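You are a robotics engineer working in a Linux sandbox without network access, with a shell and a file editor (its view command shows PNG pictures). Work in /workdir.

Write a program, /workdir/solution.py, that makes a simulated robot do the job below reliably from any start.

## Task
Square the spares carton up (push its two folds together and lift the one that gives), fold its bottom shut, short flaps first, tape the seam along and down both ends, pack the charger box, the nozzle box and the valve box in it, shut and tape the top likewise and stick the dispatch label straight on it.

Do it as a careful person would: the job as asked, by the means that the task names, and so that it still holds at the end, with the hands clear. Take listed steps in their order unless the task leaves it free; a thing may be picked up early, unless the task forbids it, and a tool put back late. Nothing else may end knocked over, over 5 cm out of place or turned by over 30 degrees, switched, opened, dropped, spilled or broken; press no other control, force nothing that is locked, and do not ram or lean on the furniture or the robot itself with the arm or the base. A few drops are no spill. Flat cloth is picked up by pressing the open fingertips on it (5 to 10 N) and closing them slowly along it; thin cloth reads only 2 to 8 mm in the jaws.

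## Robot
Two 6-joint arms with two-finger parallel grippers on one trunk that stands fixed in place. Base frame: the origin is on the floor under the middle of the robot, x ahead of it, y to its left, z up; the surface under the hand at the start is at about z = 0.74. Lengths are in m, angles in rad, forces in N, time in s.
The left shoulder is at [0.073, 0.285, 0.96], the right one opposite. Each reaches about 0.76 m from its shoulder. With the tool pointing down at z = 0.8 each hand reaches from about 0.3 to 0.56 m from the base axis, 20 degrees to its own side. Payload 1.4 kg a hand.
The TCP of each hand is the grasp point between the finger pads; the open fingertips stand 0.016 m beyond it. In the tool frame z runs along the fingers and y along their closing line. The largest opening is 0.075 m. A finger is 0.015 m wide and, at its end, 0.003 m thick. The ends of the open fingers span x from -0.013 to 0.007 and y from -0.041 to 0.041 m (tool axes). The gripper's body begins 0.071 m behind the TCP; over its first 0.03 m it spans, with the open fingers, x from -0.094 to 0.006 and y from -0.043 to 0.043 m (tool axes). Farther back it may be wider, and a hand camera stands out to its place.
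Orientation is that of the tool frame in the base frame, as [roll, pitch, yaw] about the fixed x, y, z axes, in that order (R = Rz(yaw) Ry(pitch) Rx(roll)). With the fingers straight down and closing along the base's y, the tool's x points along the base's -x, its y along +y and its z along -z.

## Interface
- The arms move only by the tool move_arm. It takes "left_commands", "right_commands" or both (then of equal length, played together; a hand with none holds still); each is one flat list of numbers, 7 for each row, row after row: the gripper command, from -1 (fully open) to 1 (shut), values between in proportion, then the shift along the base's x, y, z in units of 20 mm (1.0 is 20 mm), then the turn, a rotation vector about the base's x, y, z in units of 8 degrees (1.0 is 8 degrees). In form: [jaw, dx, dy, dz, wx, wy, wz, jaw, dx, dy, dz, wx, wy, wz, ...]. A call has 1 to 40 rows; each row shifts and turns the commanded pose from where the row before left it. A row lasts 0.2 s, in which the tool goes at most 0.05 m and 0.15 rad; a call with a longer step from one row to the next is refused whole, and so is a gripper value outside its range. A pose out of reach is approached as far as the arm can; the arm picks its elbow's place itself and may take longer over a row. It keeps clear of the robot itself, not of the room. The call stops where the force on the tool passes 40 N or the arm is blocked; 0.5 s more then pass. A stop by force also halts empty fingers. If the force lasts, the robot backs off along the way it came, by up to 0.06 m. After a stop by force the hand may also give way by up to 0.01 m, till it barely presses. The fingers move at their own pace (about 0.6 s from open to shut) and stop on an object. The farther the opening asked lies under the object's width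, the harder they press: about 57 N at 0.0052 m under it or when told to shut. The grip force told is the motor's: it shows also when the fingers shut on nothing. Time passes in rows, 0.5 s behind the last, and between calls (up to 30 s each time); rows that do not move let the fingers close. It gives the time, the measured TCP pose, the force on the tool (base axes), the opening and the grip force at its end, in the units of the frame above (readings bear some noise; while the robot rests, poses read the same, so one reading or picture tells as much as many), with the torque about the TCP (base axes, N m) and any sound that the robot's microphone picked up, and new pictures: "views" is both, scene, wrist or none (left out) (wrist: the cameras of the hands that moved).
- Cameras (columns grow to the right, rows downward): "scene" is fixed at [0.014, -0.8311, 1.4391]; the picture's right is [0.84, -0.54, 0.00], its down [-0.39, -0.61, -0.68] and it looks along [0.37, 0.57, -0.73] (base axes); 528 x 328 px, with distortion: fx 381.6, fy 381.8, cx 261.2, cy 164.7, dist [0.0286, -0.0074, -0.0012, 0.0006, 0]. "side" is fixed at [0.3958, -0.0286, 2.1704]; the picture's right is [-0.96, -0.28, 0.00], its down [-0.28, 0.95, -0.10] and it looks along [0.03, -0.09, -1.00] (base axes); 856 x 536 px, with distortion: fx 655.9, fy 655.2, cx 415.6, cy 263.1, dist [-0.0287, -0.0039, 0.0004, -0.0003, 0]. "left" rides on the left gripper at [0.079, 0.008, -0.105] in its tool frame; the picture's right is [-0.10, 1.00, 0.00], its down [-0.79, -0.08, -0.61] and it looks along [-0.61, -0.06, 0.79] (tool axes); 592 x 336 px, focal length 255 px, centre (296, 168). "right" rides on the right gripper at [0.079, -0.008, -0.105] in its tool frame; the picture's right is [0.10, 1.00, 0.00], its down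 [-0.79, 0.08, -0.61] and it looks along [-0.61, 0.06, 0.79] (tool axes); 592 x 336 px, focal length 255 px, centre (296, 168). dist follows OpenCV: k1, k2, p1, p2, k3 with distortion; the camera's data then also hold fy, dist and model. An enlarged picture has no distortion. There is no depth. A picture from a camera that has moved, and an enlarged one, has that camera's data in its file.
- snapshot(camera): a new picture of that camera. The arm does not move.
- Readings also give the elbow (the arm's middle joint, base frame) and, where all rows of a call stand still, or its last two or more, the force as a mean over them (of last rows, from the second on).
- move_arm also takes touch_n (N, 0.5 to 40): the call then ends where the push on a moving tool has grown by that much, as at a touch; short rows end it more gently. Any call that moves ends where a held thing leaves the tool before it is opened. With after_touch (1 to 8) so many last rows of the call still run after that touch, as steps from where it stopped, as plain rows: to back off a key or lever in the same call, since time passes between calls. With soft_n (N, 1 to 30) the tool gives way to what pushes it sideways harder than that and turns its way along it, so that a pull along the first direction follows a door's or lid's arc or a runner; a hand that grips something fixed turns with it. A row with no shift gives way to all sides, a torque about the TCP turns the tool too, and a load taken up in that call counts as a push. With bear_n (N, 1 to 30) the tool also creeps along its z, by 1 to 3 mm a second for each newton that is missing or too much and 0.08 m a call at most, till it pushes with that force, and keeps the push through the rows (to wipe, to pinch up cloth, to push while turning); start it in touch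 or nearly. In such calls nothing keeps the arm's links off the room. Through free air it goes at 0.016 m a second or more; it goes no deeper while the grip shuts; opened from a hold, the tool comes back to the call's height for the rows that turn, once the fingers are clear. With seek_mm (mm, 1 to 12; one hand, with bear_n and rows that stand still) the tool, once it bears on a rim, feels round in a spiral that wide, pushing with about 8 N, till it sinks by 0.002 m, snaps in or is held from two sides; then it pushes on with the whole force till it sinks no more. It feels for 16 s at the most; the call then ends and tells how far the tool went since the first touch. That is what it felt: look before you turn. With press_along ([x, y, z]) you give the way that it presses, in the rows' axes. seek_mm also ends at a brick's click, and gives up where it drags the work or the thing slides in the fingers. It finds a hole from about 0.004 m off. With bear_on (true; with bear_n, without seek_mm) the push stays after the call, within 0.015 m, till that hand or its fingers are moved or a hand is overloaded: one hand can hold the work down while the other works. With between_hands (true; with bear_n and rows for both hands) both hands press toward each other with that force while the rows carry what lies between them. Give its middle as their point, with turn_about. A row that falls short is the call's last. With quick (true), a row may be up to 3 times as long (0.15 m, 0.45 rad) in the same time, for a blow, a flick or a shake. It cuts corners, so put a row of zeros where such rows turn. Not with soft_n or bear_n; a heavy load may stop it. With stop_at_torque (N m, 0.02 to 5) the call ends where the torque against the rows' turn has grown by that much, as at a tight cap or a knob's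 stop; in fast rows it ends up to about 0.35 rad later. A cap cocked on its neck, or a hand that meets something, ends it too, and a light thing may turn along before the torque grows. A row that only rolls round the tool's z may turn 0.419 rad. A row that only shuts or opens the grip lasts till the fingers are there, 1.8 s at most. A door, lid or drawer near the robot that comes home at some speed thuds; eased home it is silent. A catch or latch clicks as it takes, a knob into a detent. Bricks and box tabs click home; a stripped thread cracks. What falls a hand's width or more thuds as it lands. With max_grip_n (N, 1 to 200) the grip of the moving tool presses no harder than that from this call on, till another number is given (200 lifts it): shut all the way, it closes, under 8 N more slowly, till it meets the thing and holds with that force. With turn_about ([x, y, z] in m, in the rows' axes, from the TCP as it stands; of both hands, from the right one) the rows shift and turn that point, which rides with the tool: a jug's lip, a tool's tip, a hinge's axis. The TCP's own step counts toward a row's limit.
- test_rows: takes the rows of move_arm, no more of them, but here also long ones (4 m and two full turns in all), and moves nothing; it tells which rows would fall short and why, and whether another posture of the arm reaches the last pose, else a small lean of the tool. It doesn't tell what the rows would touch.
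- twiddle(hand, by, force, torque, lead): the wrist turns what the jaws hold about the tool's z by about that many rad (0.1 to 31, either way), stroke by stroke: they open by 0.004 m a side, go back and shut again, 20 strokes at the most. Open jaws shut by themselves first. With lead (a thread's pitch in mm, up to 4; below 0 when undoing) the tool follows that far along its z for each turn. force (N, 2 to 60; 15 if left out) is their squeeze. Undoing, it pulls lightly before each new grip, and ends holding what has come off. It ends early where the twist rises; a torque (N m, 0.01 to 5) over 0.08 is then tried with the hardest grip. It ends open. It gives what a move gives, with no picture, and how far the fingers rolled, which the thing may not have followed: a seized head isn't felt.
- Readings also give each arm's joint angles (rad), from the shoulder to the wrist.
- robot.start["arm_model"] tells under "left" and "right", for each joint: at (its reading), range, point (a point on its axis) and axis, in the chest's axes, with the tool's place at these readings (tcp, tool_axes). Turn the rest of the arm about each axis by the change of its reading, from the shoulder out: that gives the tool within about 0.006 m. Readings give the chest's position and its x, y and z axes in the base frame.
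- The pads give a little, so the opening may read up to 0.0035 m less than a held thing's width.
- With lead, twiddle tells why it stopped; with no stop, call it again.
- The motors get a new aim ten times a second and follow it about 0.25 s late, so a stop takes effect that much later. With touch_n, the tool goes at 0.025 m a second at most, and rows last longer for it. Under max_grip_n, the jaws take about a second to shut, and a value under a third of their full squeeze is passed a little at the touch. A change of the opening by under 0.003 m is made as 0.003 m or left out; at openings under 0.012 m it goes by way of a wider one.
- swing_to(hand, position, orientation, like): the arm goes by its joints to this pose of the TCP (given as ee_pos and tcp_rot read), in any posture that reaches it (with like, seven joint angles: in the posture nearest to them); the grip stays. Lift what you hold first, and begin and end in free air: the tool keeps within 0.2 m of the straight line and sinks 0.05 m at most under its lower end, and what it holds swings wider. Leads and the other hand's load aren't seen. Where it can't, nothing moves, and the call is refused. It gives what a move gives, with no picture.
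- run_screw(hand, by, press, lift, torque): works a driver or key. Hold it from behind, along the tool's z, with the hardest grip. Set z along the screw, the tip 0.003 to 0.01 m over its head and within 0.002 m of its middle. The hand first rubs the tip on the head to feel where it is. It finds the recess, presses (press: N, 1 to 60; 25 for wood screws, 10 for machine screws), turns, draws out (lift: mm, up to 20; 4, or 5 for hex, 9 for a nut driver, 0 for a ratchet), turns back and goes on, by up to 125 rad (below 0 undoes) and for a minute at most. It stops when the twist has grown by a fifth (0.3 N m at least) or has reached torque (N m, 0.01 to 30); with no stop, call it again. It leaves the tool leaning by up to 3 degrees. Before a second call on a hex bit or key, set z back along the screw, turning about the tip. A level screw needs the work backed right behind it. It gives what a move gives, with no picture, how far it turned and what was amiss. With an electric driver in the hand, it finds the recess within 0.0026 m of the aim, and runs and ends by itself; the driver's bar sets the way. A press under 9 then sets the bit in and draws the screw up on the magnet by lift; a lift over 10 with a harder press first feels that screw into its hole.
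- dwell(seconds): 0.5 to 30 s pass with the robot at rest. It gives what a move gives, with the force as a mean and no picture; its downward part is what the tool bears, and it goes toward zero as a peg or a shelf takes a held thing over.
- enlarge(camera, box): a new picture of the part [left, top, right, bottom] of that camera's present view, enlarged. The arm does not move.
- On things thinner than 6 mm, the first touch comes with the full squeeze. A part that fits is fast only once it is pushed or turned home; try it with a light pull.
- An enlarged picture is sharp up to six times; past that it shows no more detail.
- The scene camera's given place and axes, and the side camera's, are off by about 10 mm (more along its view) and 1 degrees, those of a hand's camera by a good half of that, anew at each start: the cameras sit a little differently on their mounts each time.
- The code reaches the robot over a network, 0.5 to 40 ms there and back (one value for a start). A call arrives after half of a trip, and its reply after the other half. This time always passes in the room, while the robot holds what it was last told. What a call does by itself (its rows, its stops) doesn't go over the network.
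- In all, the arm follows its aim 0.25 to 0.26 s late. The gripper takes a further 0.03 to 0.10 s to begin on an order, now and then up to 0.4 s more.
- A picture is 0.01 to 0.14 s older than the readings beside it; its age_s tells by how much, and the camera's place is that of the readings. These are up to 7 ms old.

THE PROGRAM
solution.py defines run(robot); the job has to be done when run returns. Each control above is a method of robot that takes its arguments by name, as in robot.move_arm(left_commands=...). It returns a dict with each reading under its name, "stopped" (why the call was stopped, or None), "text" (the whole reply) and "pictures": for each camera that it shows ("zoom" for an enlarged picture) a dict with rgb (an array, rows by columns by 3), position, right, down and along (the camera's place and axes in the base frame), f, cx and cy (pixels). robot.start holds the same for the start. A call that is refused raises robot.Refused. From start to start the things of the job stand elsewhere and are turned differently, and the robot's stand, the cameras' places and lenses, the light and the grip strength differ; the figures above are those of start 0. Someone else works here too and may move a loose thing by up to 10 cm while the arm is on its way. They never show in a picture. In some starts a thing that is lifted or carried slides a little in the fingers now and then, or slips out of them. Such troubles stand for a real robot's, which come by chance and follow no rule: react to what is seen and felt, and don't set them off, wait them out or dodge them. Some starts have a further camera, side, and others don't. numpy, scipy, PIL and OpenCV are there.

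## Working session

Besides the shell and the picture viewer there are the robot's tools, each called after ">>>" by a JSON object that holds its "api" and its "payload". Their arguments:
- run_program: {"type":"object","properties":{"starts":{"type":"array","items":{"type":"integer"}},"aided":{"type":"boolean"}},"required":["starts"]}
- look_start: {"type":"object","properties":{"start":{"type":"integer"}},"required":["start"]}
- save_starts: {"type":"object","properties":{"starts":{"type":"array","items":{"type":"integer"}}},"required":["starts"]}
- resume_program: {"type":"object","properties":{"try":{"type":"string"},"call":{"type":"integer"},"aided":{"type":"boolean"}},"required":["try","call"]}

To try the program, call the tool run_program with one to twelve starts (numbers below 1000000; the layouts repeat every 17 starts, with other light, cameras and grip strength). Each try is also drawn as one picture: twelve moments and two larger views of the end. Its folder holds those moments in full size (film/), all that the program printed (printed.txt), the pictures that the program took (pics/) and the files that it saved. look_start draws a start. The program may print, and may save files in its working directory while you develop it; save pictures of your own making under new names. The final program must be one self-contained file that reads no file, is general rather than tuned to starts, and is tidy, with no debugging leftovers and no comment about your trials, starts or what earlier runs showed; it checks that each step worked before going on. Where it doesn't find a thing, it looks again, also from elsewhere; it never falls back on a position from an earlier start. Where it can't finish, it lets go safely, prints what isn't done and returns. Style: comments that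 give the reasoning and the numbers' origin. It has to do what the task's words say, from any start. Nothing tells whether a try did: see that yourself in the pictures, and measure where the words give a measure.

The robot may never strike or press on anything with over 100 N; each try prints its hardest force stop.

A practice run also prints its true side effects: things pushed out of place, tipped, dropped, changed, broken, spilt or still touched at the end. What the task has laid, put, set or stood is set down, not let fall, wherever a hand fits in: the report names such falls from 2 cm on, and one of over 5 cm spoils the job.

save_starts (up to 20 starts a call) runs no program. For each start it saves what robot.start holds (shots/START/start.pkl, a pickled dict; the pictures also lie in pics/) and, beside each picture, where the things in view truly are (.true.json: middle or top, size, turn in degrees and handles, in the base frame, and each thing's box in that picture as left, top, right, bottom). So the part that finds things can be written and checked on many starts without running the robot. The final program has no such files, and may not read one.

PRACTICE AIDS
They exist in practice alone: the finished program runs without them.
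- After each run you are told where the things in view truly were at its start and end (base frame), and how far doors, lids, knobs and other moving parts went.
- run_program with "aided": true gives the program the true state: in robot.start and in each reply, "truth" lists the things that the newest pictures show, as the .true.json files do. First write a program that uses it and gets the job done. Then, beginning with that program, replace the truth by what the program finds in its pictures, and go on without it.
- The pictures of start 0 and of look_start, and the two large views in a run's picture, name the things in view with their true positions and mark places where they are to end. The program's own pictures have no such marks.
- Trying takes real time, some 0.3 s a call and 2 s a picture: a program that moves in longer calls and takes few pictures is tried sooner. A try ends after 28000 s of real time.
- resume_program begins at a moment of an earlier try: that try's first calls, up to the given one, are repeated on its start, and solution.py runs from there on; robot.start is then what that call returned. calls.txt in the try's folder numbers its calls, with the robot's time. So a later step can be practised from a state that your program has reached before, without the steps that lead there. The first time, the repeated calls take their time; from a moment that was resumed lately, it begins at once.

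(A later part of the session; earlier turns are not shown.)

```bash
cd /workdir; sed -n 1,58p src/b_arm.py; sed -n 77,98p src/b_arm.py; sed -n 164,173p src/b_arm.py; sed -n 234,303p src/b_arm.py; sed -n 353,446p src/b_arm.py
```

```text
# ---------------------------------------------------------------------------------------------
# The arms
# ---------------------------------------------------------------------------------------------

# Joint ranges and link lengths as robot.start["arm_model"] gives them (its third joint is a dummy).
RANGE = np.array([[-2.583, 3.019], [-1.535, 2.059], [0.035, 3.054], [-1.535, 1.535], [0.035, 3.106], [-2.059, 2.059]])
MOUNT, SHOULDER, UPPER, FORE, WRIST, HAND = vec(0.06, 0.3, 0.96), 0.02, 0.264, vec(0.245, 0, 0.06), 0.074, vec(0.1663, 0, -0.044)
TOOL_AXES = np.column_stack([-Z, Y, X])
TIP = 0.016                     # the fingertips stand this far beyond the TCP
OPEN = 0.075
MARGIN = 0.03                   # free moves keep this far from everything; the tool strays by half as much
# Each joint acts as a spring with dry friction: it gives way by torque / STIFFNESS, and stops short of its aim by LAG (rad)
# and by GEAR_LOSS of the weight that it bears. All follow from commanded against measured angles.
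LAG, GEAR_LOSS = vec(0.006, 0.007, 0.008, 0.014, 0.012, 0.013), 0.16
STIFFNESS = vec(80, 80, 80, 10, 10, 10)
STRAIN = 0.085                  # a tool that stays 0.1 m behind its command counts as blocked
# Spread of what the readings do not show: the arm's mounting (shift, tilt), the zeros of its
# joints, and its camera's mounting (shift, tilt). These 18 numbers are found anew at each start.
ERROR_SPREAD = np.repeat([0.007, 0.02, 0.03, 0.03, 0.005, 0.01], 3)


def hand_spheres(opening):
    """The hand in tool axes: two wedge-shaped fingers, the body, and the camera on its stalk."""
    rows = []
    for s in (1, -1):
        y = s * opening / 2
        rows += [beads((-0.003, y + s * 0.002, 0.010), (-0.004, y + s * 0.011, -0.06), 0.008, 0.013, 6),
                 beads((-0.02, y + s * 0.005, -0.005), (-0.078, y + s * 0.011, -0.065), 0.007, 0.013, 5),
                 beads((-0.025, y + s * 0.008, -0.035), (-0.04, y + s * 0.011, -0.06), 0.012, 0.016, 2)]
    rows += [beads((x, -0.04, -0.088), (x, 0.04, -0.088), 0.021, 0.021, 3) for x in (-0.075, -0.044, -0.012)]
    rows += [beads((-0.044, 0, -0.12), (-0.044, 0, -0.166), 0.038, 0.04, 3),
             beads((0.01, 0, -0.112), (0.06, 0, -0.112), 0.01, 0.01, 4), [[0.087, 0, -0.112, 0.026]]]
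    return np.vstack(rows)


class Way:
    """A waypoint: the TCP's true pose, the jaws' opening (None keeps it) and the force to push with."""

    def __init__(self, p, R, jaw=None, push=(0, 0, 0)):
        self.p, self.R, self.jaw, self.push = np.asarray(p, float), R, jaw, np.asarray(push, float)

    def shifted(self, by, jaw=None):
        return Way(self.p + by, self.R, self.jaw if jaw is None else jaw)

    def back(self, distance, jaw=None):
        return self.shifted(-self.R[:, 2] * distance, jaw)


def tip_at(point, R, jaw=None, push=(0, 0, 0)):
    return Way(point - R[:, 2] * TIP, R, jaw, push)


def pointing(toward, tilt, roll=0):
    """Tool axes with the fingers tilted from straight down toward a bearing. At roll 0 the camera is on the low side."""
    return frame(heading(toward) * sin(tilt) - Z * cos(tilt), -heading(toward) * cos(tilt) - Z * sin(tilt)) @ turn(Z, roll)


class Arm:
    """Kinematics of one arm, and what is known of its state."""

    def __init__(self, name):
        self.name = name
        self.side = 1 if name == "right" else -1
        self.mount = MOUNT * vec(1, -self.side, 1)
        self.error = np.zeros(18)
        self.q = self.aim = self.command = None     # measured joints, wanted joints, last commanded pose
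        self.width = self.jaw = OPEN                # measured and wanted opening
        self.drift = np.zeros(6)                    # which way each joint last went, -1 to 1
        self.bias = np.zeros(6)                     # what is left of the joints' lag, near one pose
        self.push, self.unsure = np.zeros(3), False     # unsure: the command is only an estimate
        self.let_go()

    def let_go(self):
        """Forget the held thing: its spheres, its weight (N) and middle, and the point that pushes (tool axes)."""
        self.cargo, self.weight, self.weight_at, self.point = np.zeros((0, 4)), 0.0, np.zeros(3), Z * TIP

    def holds(self):
        return self.width > self.jaw + 0.0012

    def ease(self, q, spare=1.0):
        """How far (rad) a posture is from the joints' ends; below 0 it cannot be taken.
        Near its ends the fifth joint folds the hand against the wrist, so it keeps 0.25 more."""
        margin = np.minimum(q - RANGE[:, 0], RANGE[:, 1] - q) - vec(0, 0, 0, 0, 0.25, 0)
        return np.minimum(margin.min(-1), 10 * spare)

    def here(self, jaw=None, push=(0, 0, 0)):
        """The pose that the hand was last sent to."""
        return Way(*self.true(self.aim)[:2], jaw, push)

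class Rig:
    """Moves both arms along true poses, and finds ways round obstacles."""

    def __init__(self, robot):
        self.robot = robot
        self.arms = {name: Arm(name) for name in HANDS}
        self.heard = ""
        self.random = np.random.default_rng(0)
        self.read(robot.start)
        self.restart(False)

    def read(self, reply):
        for name, arm in self.arms.items():
            if name + "_ee_pos" in reply:
                R = Rotation.from_euler("xyz", reply[name + "_tcp_rot"]).as_matrix()
                arm.q = arm.solve(np.array(reply[name + "_ee_pos"]), R)[0]
                arm.width = reply[name + "_gripper_width"]

    def restart(self, stopped):
        """At the start and after a stop, both hands' commands begin from the measured poses.
        But an arm that was pushing springs back before it is read, so its command is only known roughly."""
        for arm in self.arms.values():
            arm.aim, arm.command = arm.q, arm.chain(arm.q)[:2]
            arm.drift, arm.bias, arm.push, arm.unsure = np.zeros(6), np.zeros(6), np.zeros(3), stopped

    def call(self, control, **arguments):
        try:
            reply = getattr(self.robot, control)(**arguments)
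        except self.robot.Refused as refusal:
            raise Trouble(f"{control} was refused: {refusal}")
        self.read(reply)
        self.heard += reply["text"]
        return reply

    def play(self, tracks, **options):
        """Send tracks of (joints, opening, push), one sample for each 0.2 s, as rows of move_arm."""
        count = len(next(iter(tracks.values())))
        rows, pushes = {name: [] for name in tracks}, []
        for i in range(count):
            steps = {}
            for name, track in tracks.items():
                arm = self.arms[name]
                q, arm.jaw, push = track[i]
                before, arm.command = arm.command, arm.command_for(q, push)
                steps[name] = arm.command[0] - before[0], rotvec(arm.command[1] @ before[1].T)
            # A row may go 0.05 m and 0.15 rad; its units are 20 mm and 8 degrees.
            parts = int(max(max(norm(d) / 0.049, norm(r) / 0.148) for d, r in steps.values())) + 1
            for name, (d, r) in steps.items():
                rows[name] += [[1 - 2 * self.arms[name].jaw / OPEN, *(d / parts / 0.02), *(r / parts / np.radians(8))]] * parts
            pushes += [{name: self.arms[name].push for name in tracks}] * parts
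            if i == count - 1 or len(pushes) > 35:
                reply = self.call("move_arm", **{n + "_commands": np.ravel(r).tolist() for n, r in rows.items()}, **options)
                if reply["stopped"]:
                    self.restart(True)
                    raise Trouble("a move was stopped: " + reply["stopped"])
                short = re.search(r"out of reach[^(]*\(row (\d+)", reply["text"])
                if short:
                    self.fell_short(pushes[int(short[1]) - 1])
                rows, pushes = {name: [] for name in tracks}, []

    def fell_short(self, pushes):
        """A row that falls short is its call's last, and leaves the command about where the arm got to."""
        short = max(norm(self.arms[name].miss()) for name in pushes)
        for name, push in pushes.items():
            arm = self.arms[name]
            arm.aim, arm.unsure = arm.q, True
            arm.command = arm.command_for(arm.q, push)
        if short > 0.02:
            raise Trouble("an arm fell short")

    def clearance(self, name, q, blocks, opening=None, touched=None):
        """Least gap, for a stack of postures, to the table, the blocks, the arm's own links and the other arm.
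        For work on the blocks in touched, the fingers' last 3 cm may touch those and the table, the rest may
        brush them, and the other arm is left out."""
        arm = self.arms[name]
        body = spheres = arm.spheres(q, opening)
        gaps = [block.gap(spheres[..., 3:, :]).min(-1) for block in blocks] + [sphere_gap(spheres[..., 15:, :], spheres[..., :9, :])]
        if touched is None:
            gaps.append(sphere_gap(spheres, self.arms[HANDS[name == "left"]].spheres()))
        else:
            body = np.delete(spheres, 15 + np.flatnonzero(hand_spheres(0)[:, 2] > TIP - 0.04), axis=-2)
            gaps += [block.gap(body).min(-1) + 0.006 for block in touched]
        return np.min(gaps + [(body[..., 2] - body[..., 3]).min(-1) - TABLE], axis=0)

    def way_out(self, name, q, blocks, opening):
        """A posture with more room that can be reached from q by a short straight shift which comes no nearer to anything."""
        arm = self.arms[name]
        gap, (p, R, _) = self.clearance(name, q, blocks, opening), arm.true(q)
        if gap > MARGIN:
            return q
        shifts = [0.06 * unit(d) for d in [-R[:, 2], *(np.array(list(np.ndindex(3, 3, 3))) - 1)] if d.any()]
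        ends, spare = map(np.array, zip(*[arm.joints(Way(p + shift, R)) for shift in shifts]))
        lines = np.linspace(q, ends, 9)[1:]
        gaps = self.clearance(name, lines, blocks, opening)
        merit = np.minimum(gaps, MARGIN + 0.004) + 2 * np.minimum(np.minimum.accumulate(gaps) - gap, 0) - 0.0005 * np.arange(8)[:, None]
        merit = np.where(arm.ease(lines) >= min(arm.ease(q), 0.05), merit, -1) - (spare < 0)
        return lines[np.unravel_index(merit.argmax(), merit.shape)] if merit.max() > gap else q

    def route(self, name, ends, blocks, opening):
        """Joint postures from one end to the other that keep the margin; nearer only where the ends are, or if there is no other way."""
        arm, margin = self.arms[name], MARGIN
        end_gap = self.clearance(name, ends, blocks, opening)

        def free(a, b):
            q = np.linspace(a, b, int(np.abs(b - a).max() / 0.04) + 2)
            wanted = (end_gap - 0.004 + 0.06 * np.abs(q[:, None] - ends).max(-1)).min(-1)
            return (self.clearance(name, q, blocks, opening) >= np.minimum(wanted, margin)).all()

        if free(*ends):
            return list(ends)
        # Two trees of postures grow from the ends till they meet; then corners are cut.
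        trees = [[(q, None)] for q in ends]
        for i in range(2400):
            tree, facing, margin = trees[i % 2], trees[1 - i % 2], MARGIN - 0.01 * (i // 800)
            about = tree[self.random.integers(len(tree))][0] if self.random.random() < 0.5 else ends[i % 2]
            target = np.clip(about + self.random.normal(0, self.random.choice([0.08, 0.2, 0.5, 1.0]), 6), *RANGE.T)
            near = min(tree, key=lambda node: norm(node[0] - target))
            q = near[0] + (target - near[0]) * min(1, 0.6 / norm(target - near[0]))
            if arm.ease(q) < min(0.1, arm.ease(near[0])) or not free(near[0], q):
                continue
            tree.append((q, near))
            met = min(facing, key=lambda node: norm(node[0] - q))
            if free(q, met[0]):
                break
        else:
            raise Trouble(f"no free way for the {name} arm")
        path = []
        for node in (tree[-1], met)[::1 - 2 * (i % 2)]:
            path.reverse()
            while node:
                path.append(node[0])
                node = node[1]
        for _ in range(60):
            if len(path) > 2:
                i, j = np.sort(self.random.choice(len(path) - 1, 2, replace=False))
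                a, b = (path[k] + (path[k + 1] - path[k]) * self.random.random() for k in (i, j))
                if free(a, b):
                    path[i + 1:j + 1] = [a, b]
        return path

    def travel(self, name, goal, blocks, jaw=None, pace=1.0):
        """Go through free air to a waypoint or a posture."""
        arm = self.arms[name]
        self.settle(name)
        if isinstance(goal, Way):
            goal, jaw = arm.posture(goal), goal.jaw if jaw is None else jaw
        jaw = arm.jaw if jaw is None else jaw
        opening = max(jaw, arm.width)
        ends = np.array([self.way_out(name, q, blocks, opening) for q in (arm.aim, goal)])
        track = []
        # 0.2 m/s and 0.65 rad/s stay within what a row allows; near things it goes at under half of that.
        # The arm trails its command, so it waits at each corner, and takes 0.6 s to come to rest at the end.
        for path, share, rest, width in (([arm.aim, ends[0]], 0.45, 1, arm.jaw), (self.route(name, ends, blocks, opening), pace, 2, jaw), ([ends[1], goal], 0.45, 3, jaw)):
            dense = np.vstack([np.linspace(a, b, 20) for a, b in zip(path, path[1:])])
            p, R = arm.chain(dense)[:2]
            seconds = np.r_[0, np.cumsum(np.maximum(norm(np.diff(p, axis=0)) / 0.2, norm(rotvec(R[1:] @ np.swapaxes(R[:-1], 1, 2))) / 0.65))] / share
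            times = np.linspace(0, seconds[-1], int(seconds[-1] / 0.2) + 2)[1:]
            if seconds[-1] > 1e-6:
                track += [(q, width) for q in [*np.column_stack([np.interp(times, seconds, c) for c in dense.T]), *[path[-1]] * rest]]
        arm.bias = np.zeros(6)
        self.play({name: [(q, width, np.zeros(3)) for q, width in track + [(goal, jaw)]]})
        arm.unsure |= norm(arm.miss()) > 0.011       # more than friction accounts for
        if norm(arm.miss()) > 0.025:
            raise Trouble(f"the {name} hand did not arrive")
```

```bash
cd /workdir; grep -h "trouble" runs/0[89]*/log.txt | grep -E "blocked" | sed -E "s/^\[[0-9]+ [0-9]+s\] trouble: a move was stopped: //; s/the commanded pose is now the measured one//; s/:[0-9]+'/'/g" | sort | uniq -c | sort -rn | head -20; echo; L=runs/096_start24/log.txt; n=$(grep -n "roller is off" $L | head -1 | cut -d: -f1); tail -n +$n $L | grep -v -E "heard: rip|refresh (.* box)" | grep -v -E "\]  \. " | cut -c1-220 | head -24; grep -B6 -A1 "was missed" $L | cut -c1-200;  L=runs/096_start23/log.txt; grep -B8 -A2 "is stuck" $L | cut -c1-200
```

```text
      7 stopped in row 2 (left hand): the arm was blocked;  ['push_short', 'press', 'move', 'play']
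      3 stopped in row 12 (left hand): the arm was blocked (hand on something outside);  ['square', 'go', 'move', 'play']
      1 stopped in row 4 (right hand): the arm was blocked;  ['square', 'go', 'move', 'play']
      1 stopped in row 19 (left hand): the arm was blocked (hand on the other arm);  ['come_to', 'travel', 'travel', 'play']
      1 stopped in row 13 (left hand): the arm was blocked (hand on something outside);  ['square', 'go', 'move', 'play']

[524 794s] trouble: the roller is off its way ['attempt:2920', 'seal:2283', 'tape:2243', 'roll:2190']
[530 806s] trouble: no free way for the right arm ['return_gun:2163', 'travel:1069', 'travel:553', 'route:526']
[533 831s] trouble: no free way for the right arm ['look:1187', 'travel:1069', 'travel:553', 'route:526']
[533 831s] trouble: no free way for the right arm ['return_gun:2163', 'travel:1069', 'travel:553', 'route:526']
[536 865s]    ['heard: snap']
[543 883s] held slid [-2. -2. -7.] turned [ 0. -4. -1.] (0.68 215) | vs truth [14.  5.  4.]
[548 889s] trouble: a move was stopped: stopped in row 1 (right hand): the force on the tool passed its limit at 40 N (the readings are from after the stop); the commande ['return_gun:2168', 'leave_gun:2093', 'grip:457',
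[557 903s] see_carton carton left end 92 right end 92 near 90 far 90 x 0.424 y -0.179 yaw -43 shear 88 (0.77 364) | sh 89 b 90,92,90,90 t 0,-,1.2,- wall(0.355,-0.240,0.876) yaw -43 tilt 90
[571 918s] see_carton carton left end 92 right end 92 near 90 far 90 x 0.424 y -0.179 yaw -43 shear 88 (0.66 644) | sh 89 b 90,92,90,90 t 0,0,1.2,- wall(0.355,-0.240,0.876) yaw -43 tilt 90
[583 939s] refresh gun x 0.341 y -0.651 yaw 28 (0.78 256) | gun 12,2,1(0.78 256)
[583 939s] RECOVERED
[594 966s] see_carton carton left end 92 right end 92 near 90 far 90 x 0.364 y -0.222 yaw -57 shear 89 (0.79 265) | sh 89 b 90,92,90,90 t 0,-,2.2,-1 wall(0.282,-0.266,0.876) yaw -57 tilt 90
[608 984s] see_carton carton left end 92 right end 92 near 90 far 90 x 0.365 y -0.221 yaw -57 shear 89 (0.61 595) | sh 89 b 90,92,90,90 t 0,-,2.2,-1 wall(0.282,-0.266,0.876) yaw -57 tilt 90
[615 999s] refresh gun x 0.341 y -0.651 yaw 28 (0.78 208) | gun 13,2,1(0.78 208)
[615 999s] plan hold 0/29 0.785 |  |
[619 1005s] glance carton left end 92 right end 92 near 90 far 90 x 0.365 y -0.221 yaw -58 shear 89 (0.67 198) | sh 89 b 90,92,90,90 t 0,-,2.2,- wall(0.282,-0.266,0.876) yaw -57 tilt 90
[633 1012s] glance carton left end 92 right end 92 near 90 far 90 x 0.364 y -0.222 yaw -58 shear 88 (0.64 194) | sh 89 b 90,92,90,90 t 0,-,2.1,-1 wall(0.282,-0.266,0.876) yaw -57 tilt 90
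[638 1022s] glance gun x 0.342 y -0.651 yaw 28 (0.85 203) | gun 13,2,1(0.85 203)
[647 1035s] held slid [ 2. -2. -5.] turned [-0.  0. -1.] (0.55 139) | vs truth [11. -3. -9.]
[648 1037s] top [-0.    -0.    -0.005] |  | l miss[-1 14 -6] felt[ 0 -2 -9] r miss[ 2 -1 -5] felt[-2 -1 -5]
[654 1043s] held slid [10. -2. -5.] turned [-0. -0. -1.] (0.52 148) | vs truth [ 9. -3. -8.]
[674 1063s] up | sh 89 b 90,92,90,90 t 0,-,2.2,-1 wall(0.282,-0.266,0.876) yaw -57 tilt 90 | l miss[-1 14 -6] felt[  0  -2 -10] r miss[  5 -11  -1] felt[ 0  1 -8]
[674 1063s] anchor (-0.07, 0.062) -43.0 0.782 |  | l miss[-1 14 -6] felt[  0  -2 -10] r miss[  5 -11  -1] felt[ 0  1 -8]
[676 1069s] anchored | sh 89 b 90,92,90,90 t 0,-,-,-1 wall(0.282,-0.266,0.876) yaw -57 tilt 90 | l miss[ 7  2 -2] felt[-1 -2 -8] r miss[  5 -10  -1] felt[ 0  1 -8]
[775 1217s] DONE stand_up 1 |  |
[781 1226s] refresh charger box x 0.207 y 0.169 yaw -96 (0.88 207) | cha 2,-1,1(0.88 207)
[781 1226s] box charger box left [ 0.045 48.     1.     4.    -8.   ] (0, -12) -0.593 |  |
[781 1226s] relay 0.29 0.215 -70 (170, 12) 0.771 |  |
[786 1244s] glance charger box x 0.208 y 0.169 yaw -97 (0.93 180) | cha 3,-1,0(0.93 180)
[790 1248s] take [-0.012  0.004  0.007] | sh 89 b 90,-,-,90 t 0,0,-3.8,1 wall(0.455,-0.172,0.792) yaw -64 tilt 90 |
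[792 1251s] trouble: the charger box was missed ['work:2936', 'attempt:2920', 'pack_box:2495', 'take_box:2447']
[794 1254s]    ["left (row 1: the arm would meet the robot's body; short by 0.011 m and 0.035 rad)"]
[411 797s]  . | sh 87 b 7.6,84,-4.5,-12 t 1.1,0,0,- wall(0.304,-0.217,0.876) yaw -65 tilt 90 | l miss[-1  5 -8] felt[ 0 -2  1] r miss[ 1 -1  0] felt[-1  2  0]
[414 798s]  . | sh 87 b 17,84,-4.5,-12 t 1.1,0,0,- wall(0.304,-0.217,0.876) yaw -65 tilt 90 | l miss[  0   9 -10] felt[ 1 -4 -1] r miss[ 0  0 -1] felt[-2  4  1]
[416 799s]  . | sh 87 b 32,84,-4.5,-12 t 1.1,0,0,- wall(0.304,-0.217,0.876) yaw -65 tilt 90 | l miss[  1   6 -12] felt[ 1 -3 -1] r miss[0 0 0] felt[-2  4  1]
[418 801s]  . | sh 87 b 44,84,-4.5,-12 t 1.1,0,0,- wall(0.304,-0.217,0.876) yaw -65 tilt 90 | l miss[  2   5 -11] felt[ 1 -2 -2] r miss[ 0  0 -1] felt[-1  3  1]
[420 802s]  . | sh 87 b 57,84,-4.5,-12 t 1.1,-,0,1 wall(0.304,-0.217,0.876) yaw -65 tilt 90 | l miss[  2   1 -10] felt[ 0 -1 -3] r miss[ 1 -1 -1] felt[-1  2  1]
[422 802s]  . | sh 87 b 74,84,-4.5,-12 t 1.1,-,0,1 wall(0.304,-0.217,0.876) yaw -65 tilt 90 | l miss[ 2 -3 -9] felt[-1  1 -3] r miss[ 1 -1 -1] felt[0 1 1]
[426 805s]  . | sh 87 b 81,84,-4.5,-12 t 1.1,-,0,1 wall(0.304,-0.217,0.876) yaw -65 tilt 90 | l miss[ 3 -3  0] felt[-1  2 -8] r miss[ 2 -2 -1] felt[ 1 -1  1]
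[430 807s]  . | sh 92 b 148,84,-4.5,-12 t 1.1,-,0,1 wall(0.304,-0.217,0.876) yaw -65 tilt 90 | l miss[-15  30 -32] felt[-1  1 -1] r miss[ 2 -3 -1] felt[ 1 -2  1]
[430 807s] trouble: a flap is stuck ['shut:1985', 'crease:1939', 'push_short:1933', 'press:1771']
[433 812s] bent right 3 J4 ['attempt', 'get_clear']
[444 838s] see_carton carton left end 83 right end 84 near -2 far -12 x 0.384 y -0.172 yaw -62 shear 89 (0.74 339) | sh 90 b 84,84,-1.1,-12 t 1.1,0,0,- wall(0.307,-0.214,0.876) yaw -63 tilt 90
```

```bash
cd /workdir; cat > /tmp/lim.py <<'E'
import numpy as np
from scipy.optimize import linprog
C=np.array([(x,y) for x in(-.122,.122) for y in(-.087,.087)])
D=np.array([(np.cos(a),np.sin(a)) for a in np.linspace(0,2*np.pi,24,endpoint=False)])
def need(F,G,N,a,h=.135,H=.19,W=1.3,w=.02):
    """least friction coefficient that holds"""
    Nt=N+W; cop=(N*np.array(a)+h*np.array([F,0])+H*np.array(G))/Nt
    n=Nt*(.25+C[:,0]*cop[0]/4/.122**2+C[:,1]*cop[1]/4/.087**2)
    if (np.abs(cop)>(.122,.087)).any(): return 9
    if n.min()<0: k=n.argmin(); s=np.sign(C[:,0]*C[:,1]); n=n-s*s[k]*n[k]
    if n.min()<-1e-9: return 9
    tq=-w*F+a[0]*G[1]-a[1]*G[0]
    Aeq=np.zeros((3,9)); Aeq[0,0:8:2]=1; Aeq[1,1:8:2]=1; Aeq[2,0:8:2]=-C[:,1]; Aeq[2,1:8:2]=C[:,0]
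    A=np.zeros((96,9))
    for i in range(4): A[24*i:24*i+24,2*i:2*i+2]=D; A[24*i:24*i+24,8]=-n[i]
    r=linprog(np.eye(9)[8],A,np.zeros(96),Aeq,[-F-G[0],-G[1],-tq],bounds=(None,None))
    return r.x[8] if r.success else 9
for a in((-.098,.072),(-.095,.062),(-.07,.062),(-.07,.072),(-.04,.062)):
  for N in(12,16):
    o=[need(6.5,(g,0),N,a) for g in(0,-1.6,-3.25,-5,-6.5)]
    b=min((need(6.5,(g,k),N,a),g,k) for g in np.arange(-6.5,1,.5) for k in np.arange(-4,2.1,.5))
    print(a,N,np.round(o,2),np.round(b,2))
E
python /tmp/lim.py
```

```text
(-0.098, 0.072) 12 [0.52 0.42 0.39 0.54 0.88] [ 0.3 -4.5 -2. ]
(-0.098, 0.072) 16 [0.4  0.33 0.33 0.44 0.63] [ 0.24 -5.   -2.5 ]
(-0.095, 0.062) 12 [0.51 0.4  0.31 0.38 0.51] [ 0.24 -6.   -2.  ]
(-0.095, 0.062) 16 [0.39 0.31 0.26 0.3  0.37] [ 0.19 -5.5  -2.  ]
(-0.07, 0.062) 12 [0.51 0.4  0.29 0.28 0.33] [ 0.2 -6.  -1.5]
(-0.07, 0.062) 16 [0.39 0.31 0.23 0.22 0.24] [ 0.15 -6.5  -1.5 ]
(-0.07, 0.072) 12 [0.52 0.41 0.32 0.36 0.47] [ 0.24 -5.5  -1.5 ]
(-0.07, 0.072) 16 [0.4  0.32 0.25 0.28 0.34] [ 0.19 -5.5  -1.5 ]
(-0.04, 0.062) 12 [0.51 0.39 0.29 0.21 0.23] [ 0.17 -6.5  -1.  ]
(-0.04, 0.062) 16 [0.39 0.3  0.22 0.16 0.17] [ 0.13 -6.5  -1.  ]
```

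```bash
cd /workdir; for L in $(grep -l "held thing left" runs/0[789]*/log.txt); do grep -B2 "held thing left" $L | grep -v "row 1 " | grep -B2 "held thing left" | cut -c1-250 | sed -E "s/the commanded pose is now the measured one//; s/\| sh.*//" | tail -3 | sed "s|^|${L:5:12} |"; done | cut -c1-210 | tail -40; cat src/k_falls.py
```

```text
070_start13/ [616 737s]  . 
070_start13/ [619 740s] plan left 8/50 0.669 |  | r miss[ -2  -9 -13] felt[ 0  1 -2]
070_start13/ [620 744s] trouble: a move was stopped: stopped in row 7 (left hand): the held thing left the tool; the commanded pose is now the  ['come_to:1656', 'travel:976', 'travel:519', 'play:378']
073_start13/ [763 867s] glance carton left end 96 right end 84 near 89 far 89 x 0.392 y -0.216 yaw -63 shear 90 sealed 1 (0.57 175) 
073_start13/ [767 877s] glance gun x 0.487 y -0.567 yaw 47 (0.87 98) | gun -1,3,1(0.87 98)
073_start13/ [772 885s] trouble: a move was stopped: stopped in row 7 (right hand): the held thing left the tool; the commanded pose is now the ['tape:1930', 'take_gun:1864', 'move:409', 'play:378']
080_start5/l [818 1111s] glance nozzle box x 0.458 y 0.180 yaw -93 (0.55 101) | noz -7,9,0(0.55 101)
080_start5/l [822 1116s] take [0.001 0.001 0.003] 
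080_start5/l [824 1120s] trouble: a move was stopped: stopped in row 4 (left hand): the held thing left the tool;  ['pack_box:2262', 'take_box:2222', 'move:452', 'play:406']
084_start3/l [703 1000s] glance valve box x 0.612 y 0.232 yaw -88 (0.54 74) | val 4,-5,-3(0.54 74)
084_start3/l [707 1004s] take [ 0.001 -0.     0.002] 
084_start3/l [709 1008s] trouble: a move was stopped: stopped in row 4 (left hand): the held thing left the tool;  ['pack_box:2324', 'take_box:2284', 'move:452', 'play:406']
084_start6/l [848 1310s] glance valve box x 0.462 y 0.264 yaw -33 (0.83 96) | val -9,7,-1(0.83 96)
084_start6/l [852 1313s] take [ 0.002  0.    -0.   ] 
084_start6/l [854 1318s] trouble: a move was stopped: stopped in row 5 (left hand): the held thing left the tool;  ['pack_box:2329', 'take_box:2284', 'move:452', 'play:406']
085_start7/l [646 964s] take [ 0.     0.001 -0.002] 
085_start7/l [650 976s]    ['heard: thud']
085_start7/l [650 976s] trouble: a move was stopped: stopped in row 18 (right hand): the held thing left the tool;  ['pack_box:2422', 'travel:1051', 'travel:565', 'play:410']
091_start12/ [907 1224s] glance carton left end 124 right end 90 near 90 far 90 x 0.432 y -0.195 yaw -70 shear 86 (0.70 242) 
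091_start12/ [910 1228s] glance gun x 0.433 y -0.639 yaw 29 (0.62 126) | gun 1,3,2(0.62 126)
091_start12/ [915 1236s] trouble: a move was stopped: stopped in row 7 (right hand): the held thing left the tool;  ['tape:2157', 'take_gun:2088', 'move:457', 'play:411']
091_start14/ [460 623s] held slid [ 6.  1. -2.] turned [-1. -0. -1.] (0.58 143) | vs truth [ -2.  -5. -12.]
091_start14/ [463 627s]    ['heard: thud']
091_start14/ [463 627s] trouble: a move was stopped: stopped in row 4 (right hand): the held thing left the tool;  ['tape:2163', 'roll:2112', 'move:457', 'play:411']
091_start5/l [633 897s] glance nozzle box x 0.394 y 0.008 yaw -11 (0.64 101) | noz 2,7,0(0.64 101)
091_start5/l [637 901s] take [-0.001  0.001 -0.   ] 
091_start5/l [640 907s] trouble: a move was stopped: stopped in row 5 (right hand): the held thing left the tool;  ['pack_box:2428', 'take_box:2378', 'move:457', 'play:411']
096_start42/ [751 1148s] glance valve box x 0.349 y 0.234 yaw -180 (0.91 126) | val 1,3,0(0.91 126)
096_start42/ [755 1151s] take [0.001 0.005 0.004] 
096_start42/ [759 1161s] trouble: a move was stopped: stopped in row 10 (right hand): the held thing left the tool;  ['pack_box:2502', 'travel:1069', 'travel:561', 'play:406']


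# ---------------------------------------------------------------------------------------------
# Setting right what has fallen onto a wrong face
# ---------------------------------------------------------------------------------------------

FLIPPED = 3                                         # the gun's rest on its other side
FLIPPING_PLACE = dict(x=0.42, y=-0.64, yaw=-135)    # lying so, the right arm can roll it toward the robot


class Righter(Labeller):
    """Gives a fallen thing one quarter turn at a time, till it lies as it should."""

    def push_gun_over(self):
        """A gun that stands on edge is half as wide as its roll is high, so a push near the top tips it without sliding."""
        def ways(R):
            origin, axes = lying_gun(self.things["gun"])
            top = origin + axes @ ROLL + Z * (ROLL_RADIUS - 0.014)
            return [tip_at(top + axes[:, 2] * along + Z * up, R, 0) for along, up in ((-0.06, 0.06), (-0.06, 0), (0.035, 0), (0.035, 0.06))]

        options = [(tilt / 100, pointing(toward, tilt, roll)) for toward in range(-90, 61, 30) for tilt in (10, 25, 40, 55) for roll in range(0, 360, 45)]
        (R,), ease = self.choose(lambda R: self.comfort("right", ways(R)[:2], "gun", touched=obstacle("gun", self.things["gun"])) / 2
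                                 + self.comfort("right", ways(R), "gun") / 2, options)
        self.note("push over", R[:, 2], ease, truth=False)
        self.require(ease, "push the gun over")
        self.travel("right", ways(R)[0])
        self.rig.move(speed=0.04, right=ways(R)[1:])

    def roll_over(self, name):
        """Grip a box or the flipped gun from above, slide it to where there is room, roll it over its lower edge
        to 14 degrees beyond its balance, and let go. Gives whether there was room for that."""
        def poses(shift, way_round):
            origin, axes = resting(name, dict(first, **moved(first, shift)))
            toward = axes @ next_down * way_round
            edge = origin - Z * height + toward * next_height
            rolls = [turn(np.cross(Z, toward), angle) for angle in (*np.linspace(0, np.degrees(np.arctan2(next_height, height)) + 14, 4), 90)]
            return [(edge + R @ (origin - edge), R @ axes) for R in rolls]

        def ways(grasp, aside, course):
            origin, axes = resting(name, first)
            pick = Way(origin + axes @ grasp["at"], axes @ turn(np.cross(down, across), aside) @ grasp["tool"], width + 0.03)
            return [pick.back(0.06), pick] + [holding(grasp, *pose, width + 0.014) for pose in poses(*course)[:-1]]

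        def score(hand, grasp, aside, course):
            path = ways(grasp, aside, course)
            ease = min(self.comfort(hand, part, name) for part in (path[:2], path[2:]))
            if ease < -1:
                return ease
            now, *later = (origin + outline @ axes.T for origin, axes in [resting(name, first)] + poses(*course))
            return min(ease, (self.room(np.vstack(later), name) - min(self.room(now, name), 0.015)) / 0.015 + 0.7, self.on_table(later[-1]).min() / 0.03)

        first = self.things[name]
        (down, height), (next_down, next_height) = RESTS[name][first["rest"]], RESTS[name][name == "gun"]
        across = np.round(next_down)
        if name == "gun":
            hands, outline, ways_round, width = ["right"], GUN_SPHERES[:, :3], (1,), 2 * HANDLE.half[1]
            grips = [(vec(-0.055, 0.0175, 0), frame(down * cos(slant) + X * sin(slant), X)) for slant in (-12, 0)]
        else:
            hands, outline, ways_round, width = HANDS, SIGNS * BOXES[name][0] / 2, (1, -1), 2 * next_height
            ahead = np.cross(down, across)
            grips = [(-down * (height - 0.01), frame(down * cos(slant) + ahead * sin(slant), ahead * facing)) for facing in (1, -1) for slant in range(-40, 41, 20)]
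        picks = [(abs(aside) / 60, hand, new_grasp(*grip), aside) for hand in hands for grip in grips for aside in (0, -15, 15)]
        picks = sorted(picks, key=lambda pick: pick[0] - self.comfort(pick[1], ways(*pick[2:], (np.zeros(3), 1))[:2], name))[:6]
        courses = product(product((-0.06, 0, 0.06), (-0.08, 0, 0.08), range(-90, 91, 30)), ways_round)
        (hand, *plan), ease = self.choose(score, [(cost + 3 * np.hypot(*course[0][:2]) + abs(course[0][2]) / 300, *pick, course)
                                                  for course in courses for cost, *pick in picks])
        self.note("roll over", name, first["rest"], hand, plan[1:], ease, truth=False)
        self.note_why(hand, ways(*plan), name)
        if ease < (-0.2 if name == "gun" else -0.7):
            return False
        self.park(self.other(hand).name)
        self.travel(hand, ways(*plan)[0])
        stray = self.glance(name, hand)
        first = self.things[name]
        _, pick, *path = (way.shifted(stray) for way in ways(*plan))
        self.rig.move(speed=0.05, **{hand: pick})
        if abs(self.rig.grip(hand, 0, 200 if name == "gun" else BOX_GRIP) - width) > 0.012:
            raise Trouble(f"the {name} was missed")
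        self.things[name] = dict(first, **dict(zip("xy", poses(*plan[-1])[-1][0])))
        self.rig.move(speed=0.05, swivel=20, wait=0.4, **{hand: [way.shifted(0, 0) for way in path]})
        self.rig.grip(hand, path[-1].jaw)
        self.rig.move(speed=0.04, **{hand: [path[-1].back(0.05), path[-1].back(0.05).shifted(Z * 0.07)]})
        return True

    def set_right(self, name):
        self.refresh(name)
        rest = self.things[name].get("rest")
        self.fallen.add(name)
        if name == "gun" and rest:
            self.park("left")
            if rest != FLIPPED:
                self.push_gun_over()
            elif not self.roll_over(name):
                self.shift_gun(FLIPPING_PLACE)
            self.gun_left = None
        elif rest and not self.roll_over(name):
            raise Trouble(f"there is no room to turn the {name} over")
        self.refresh(name)
```

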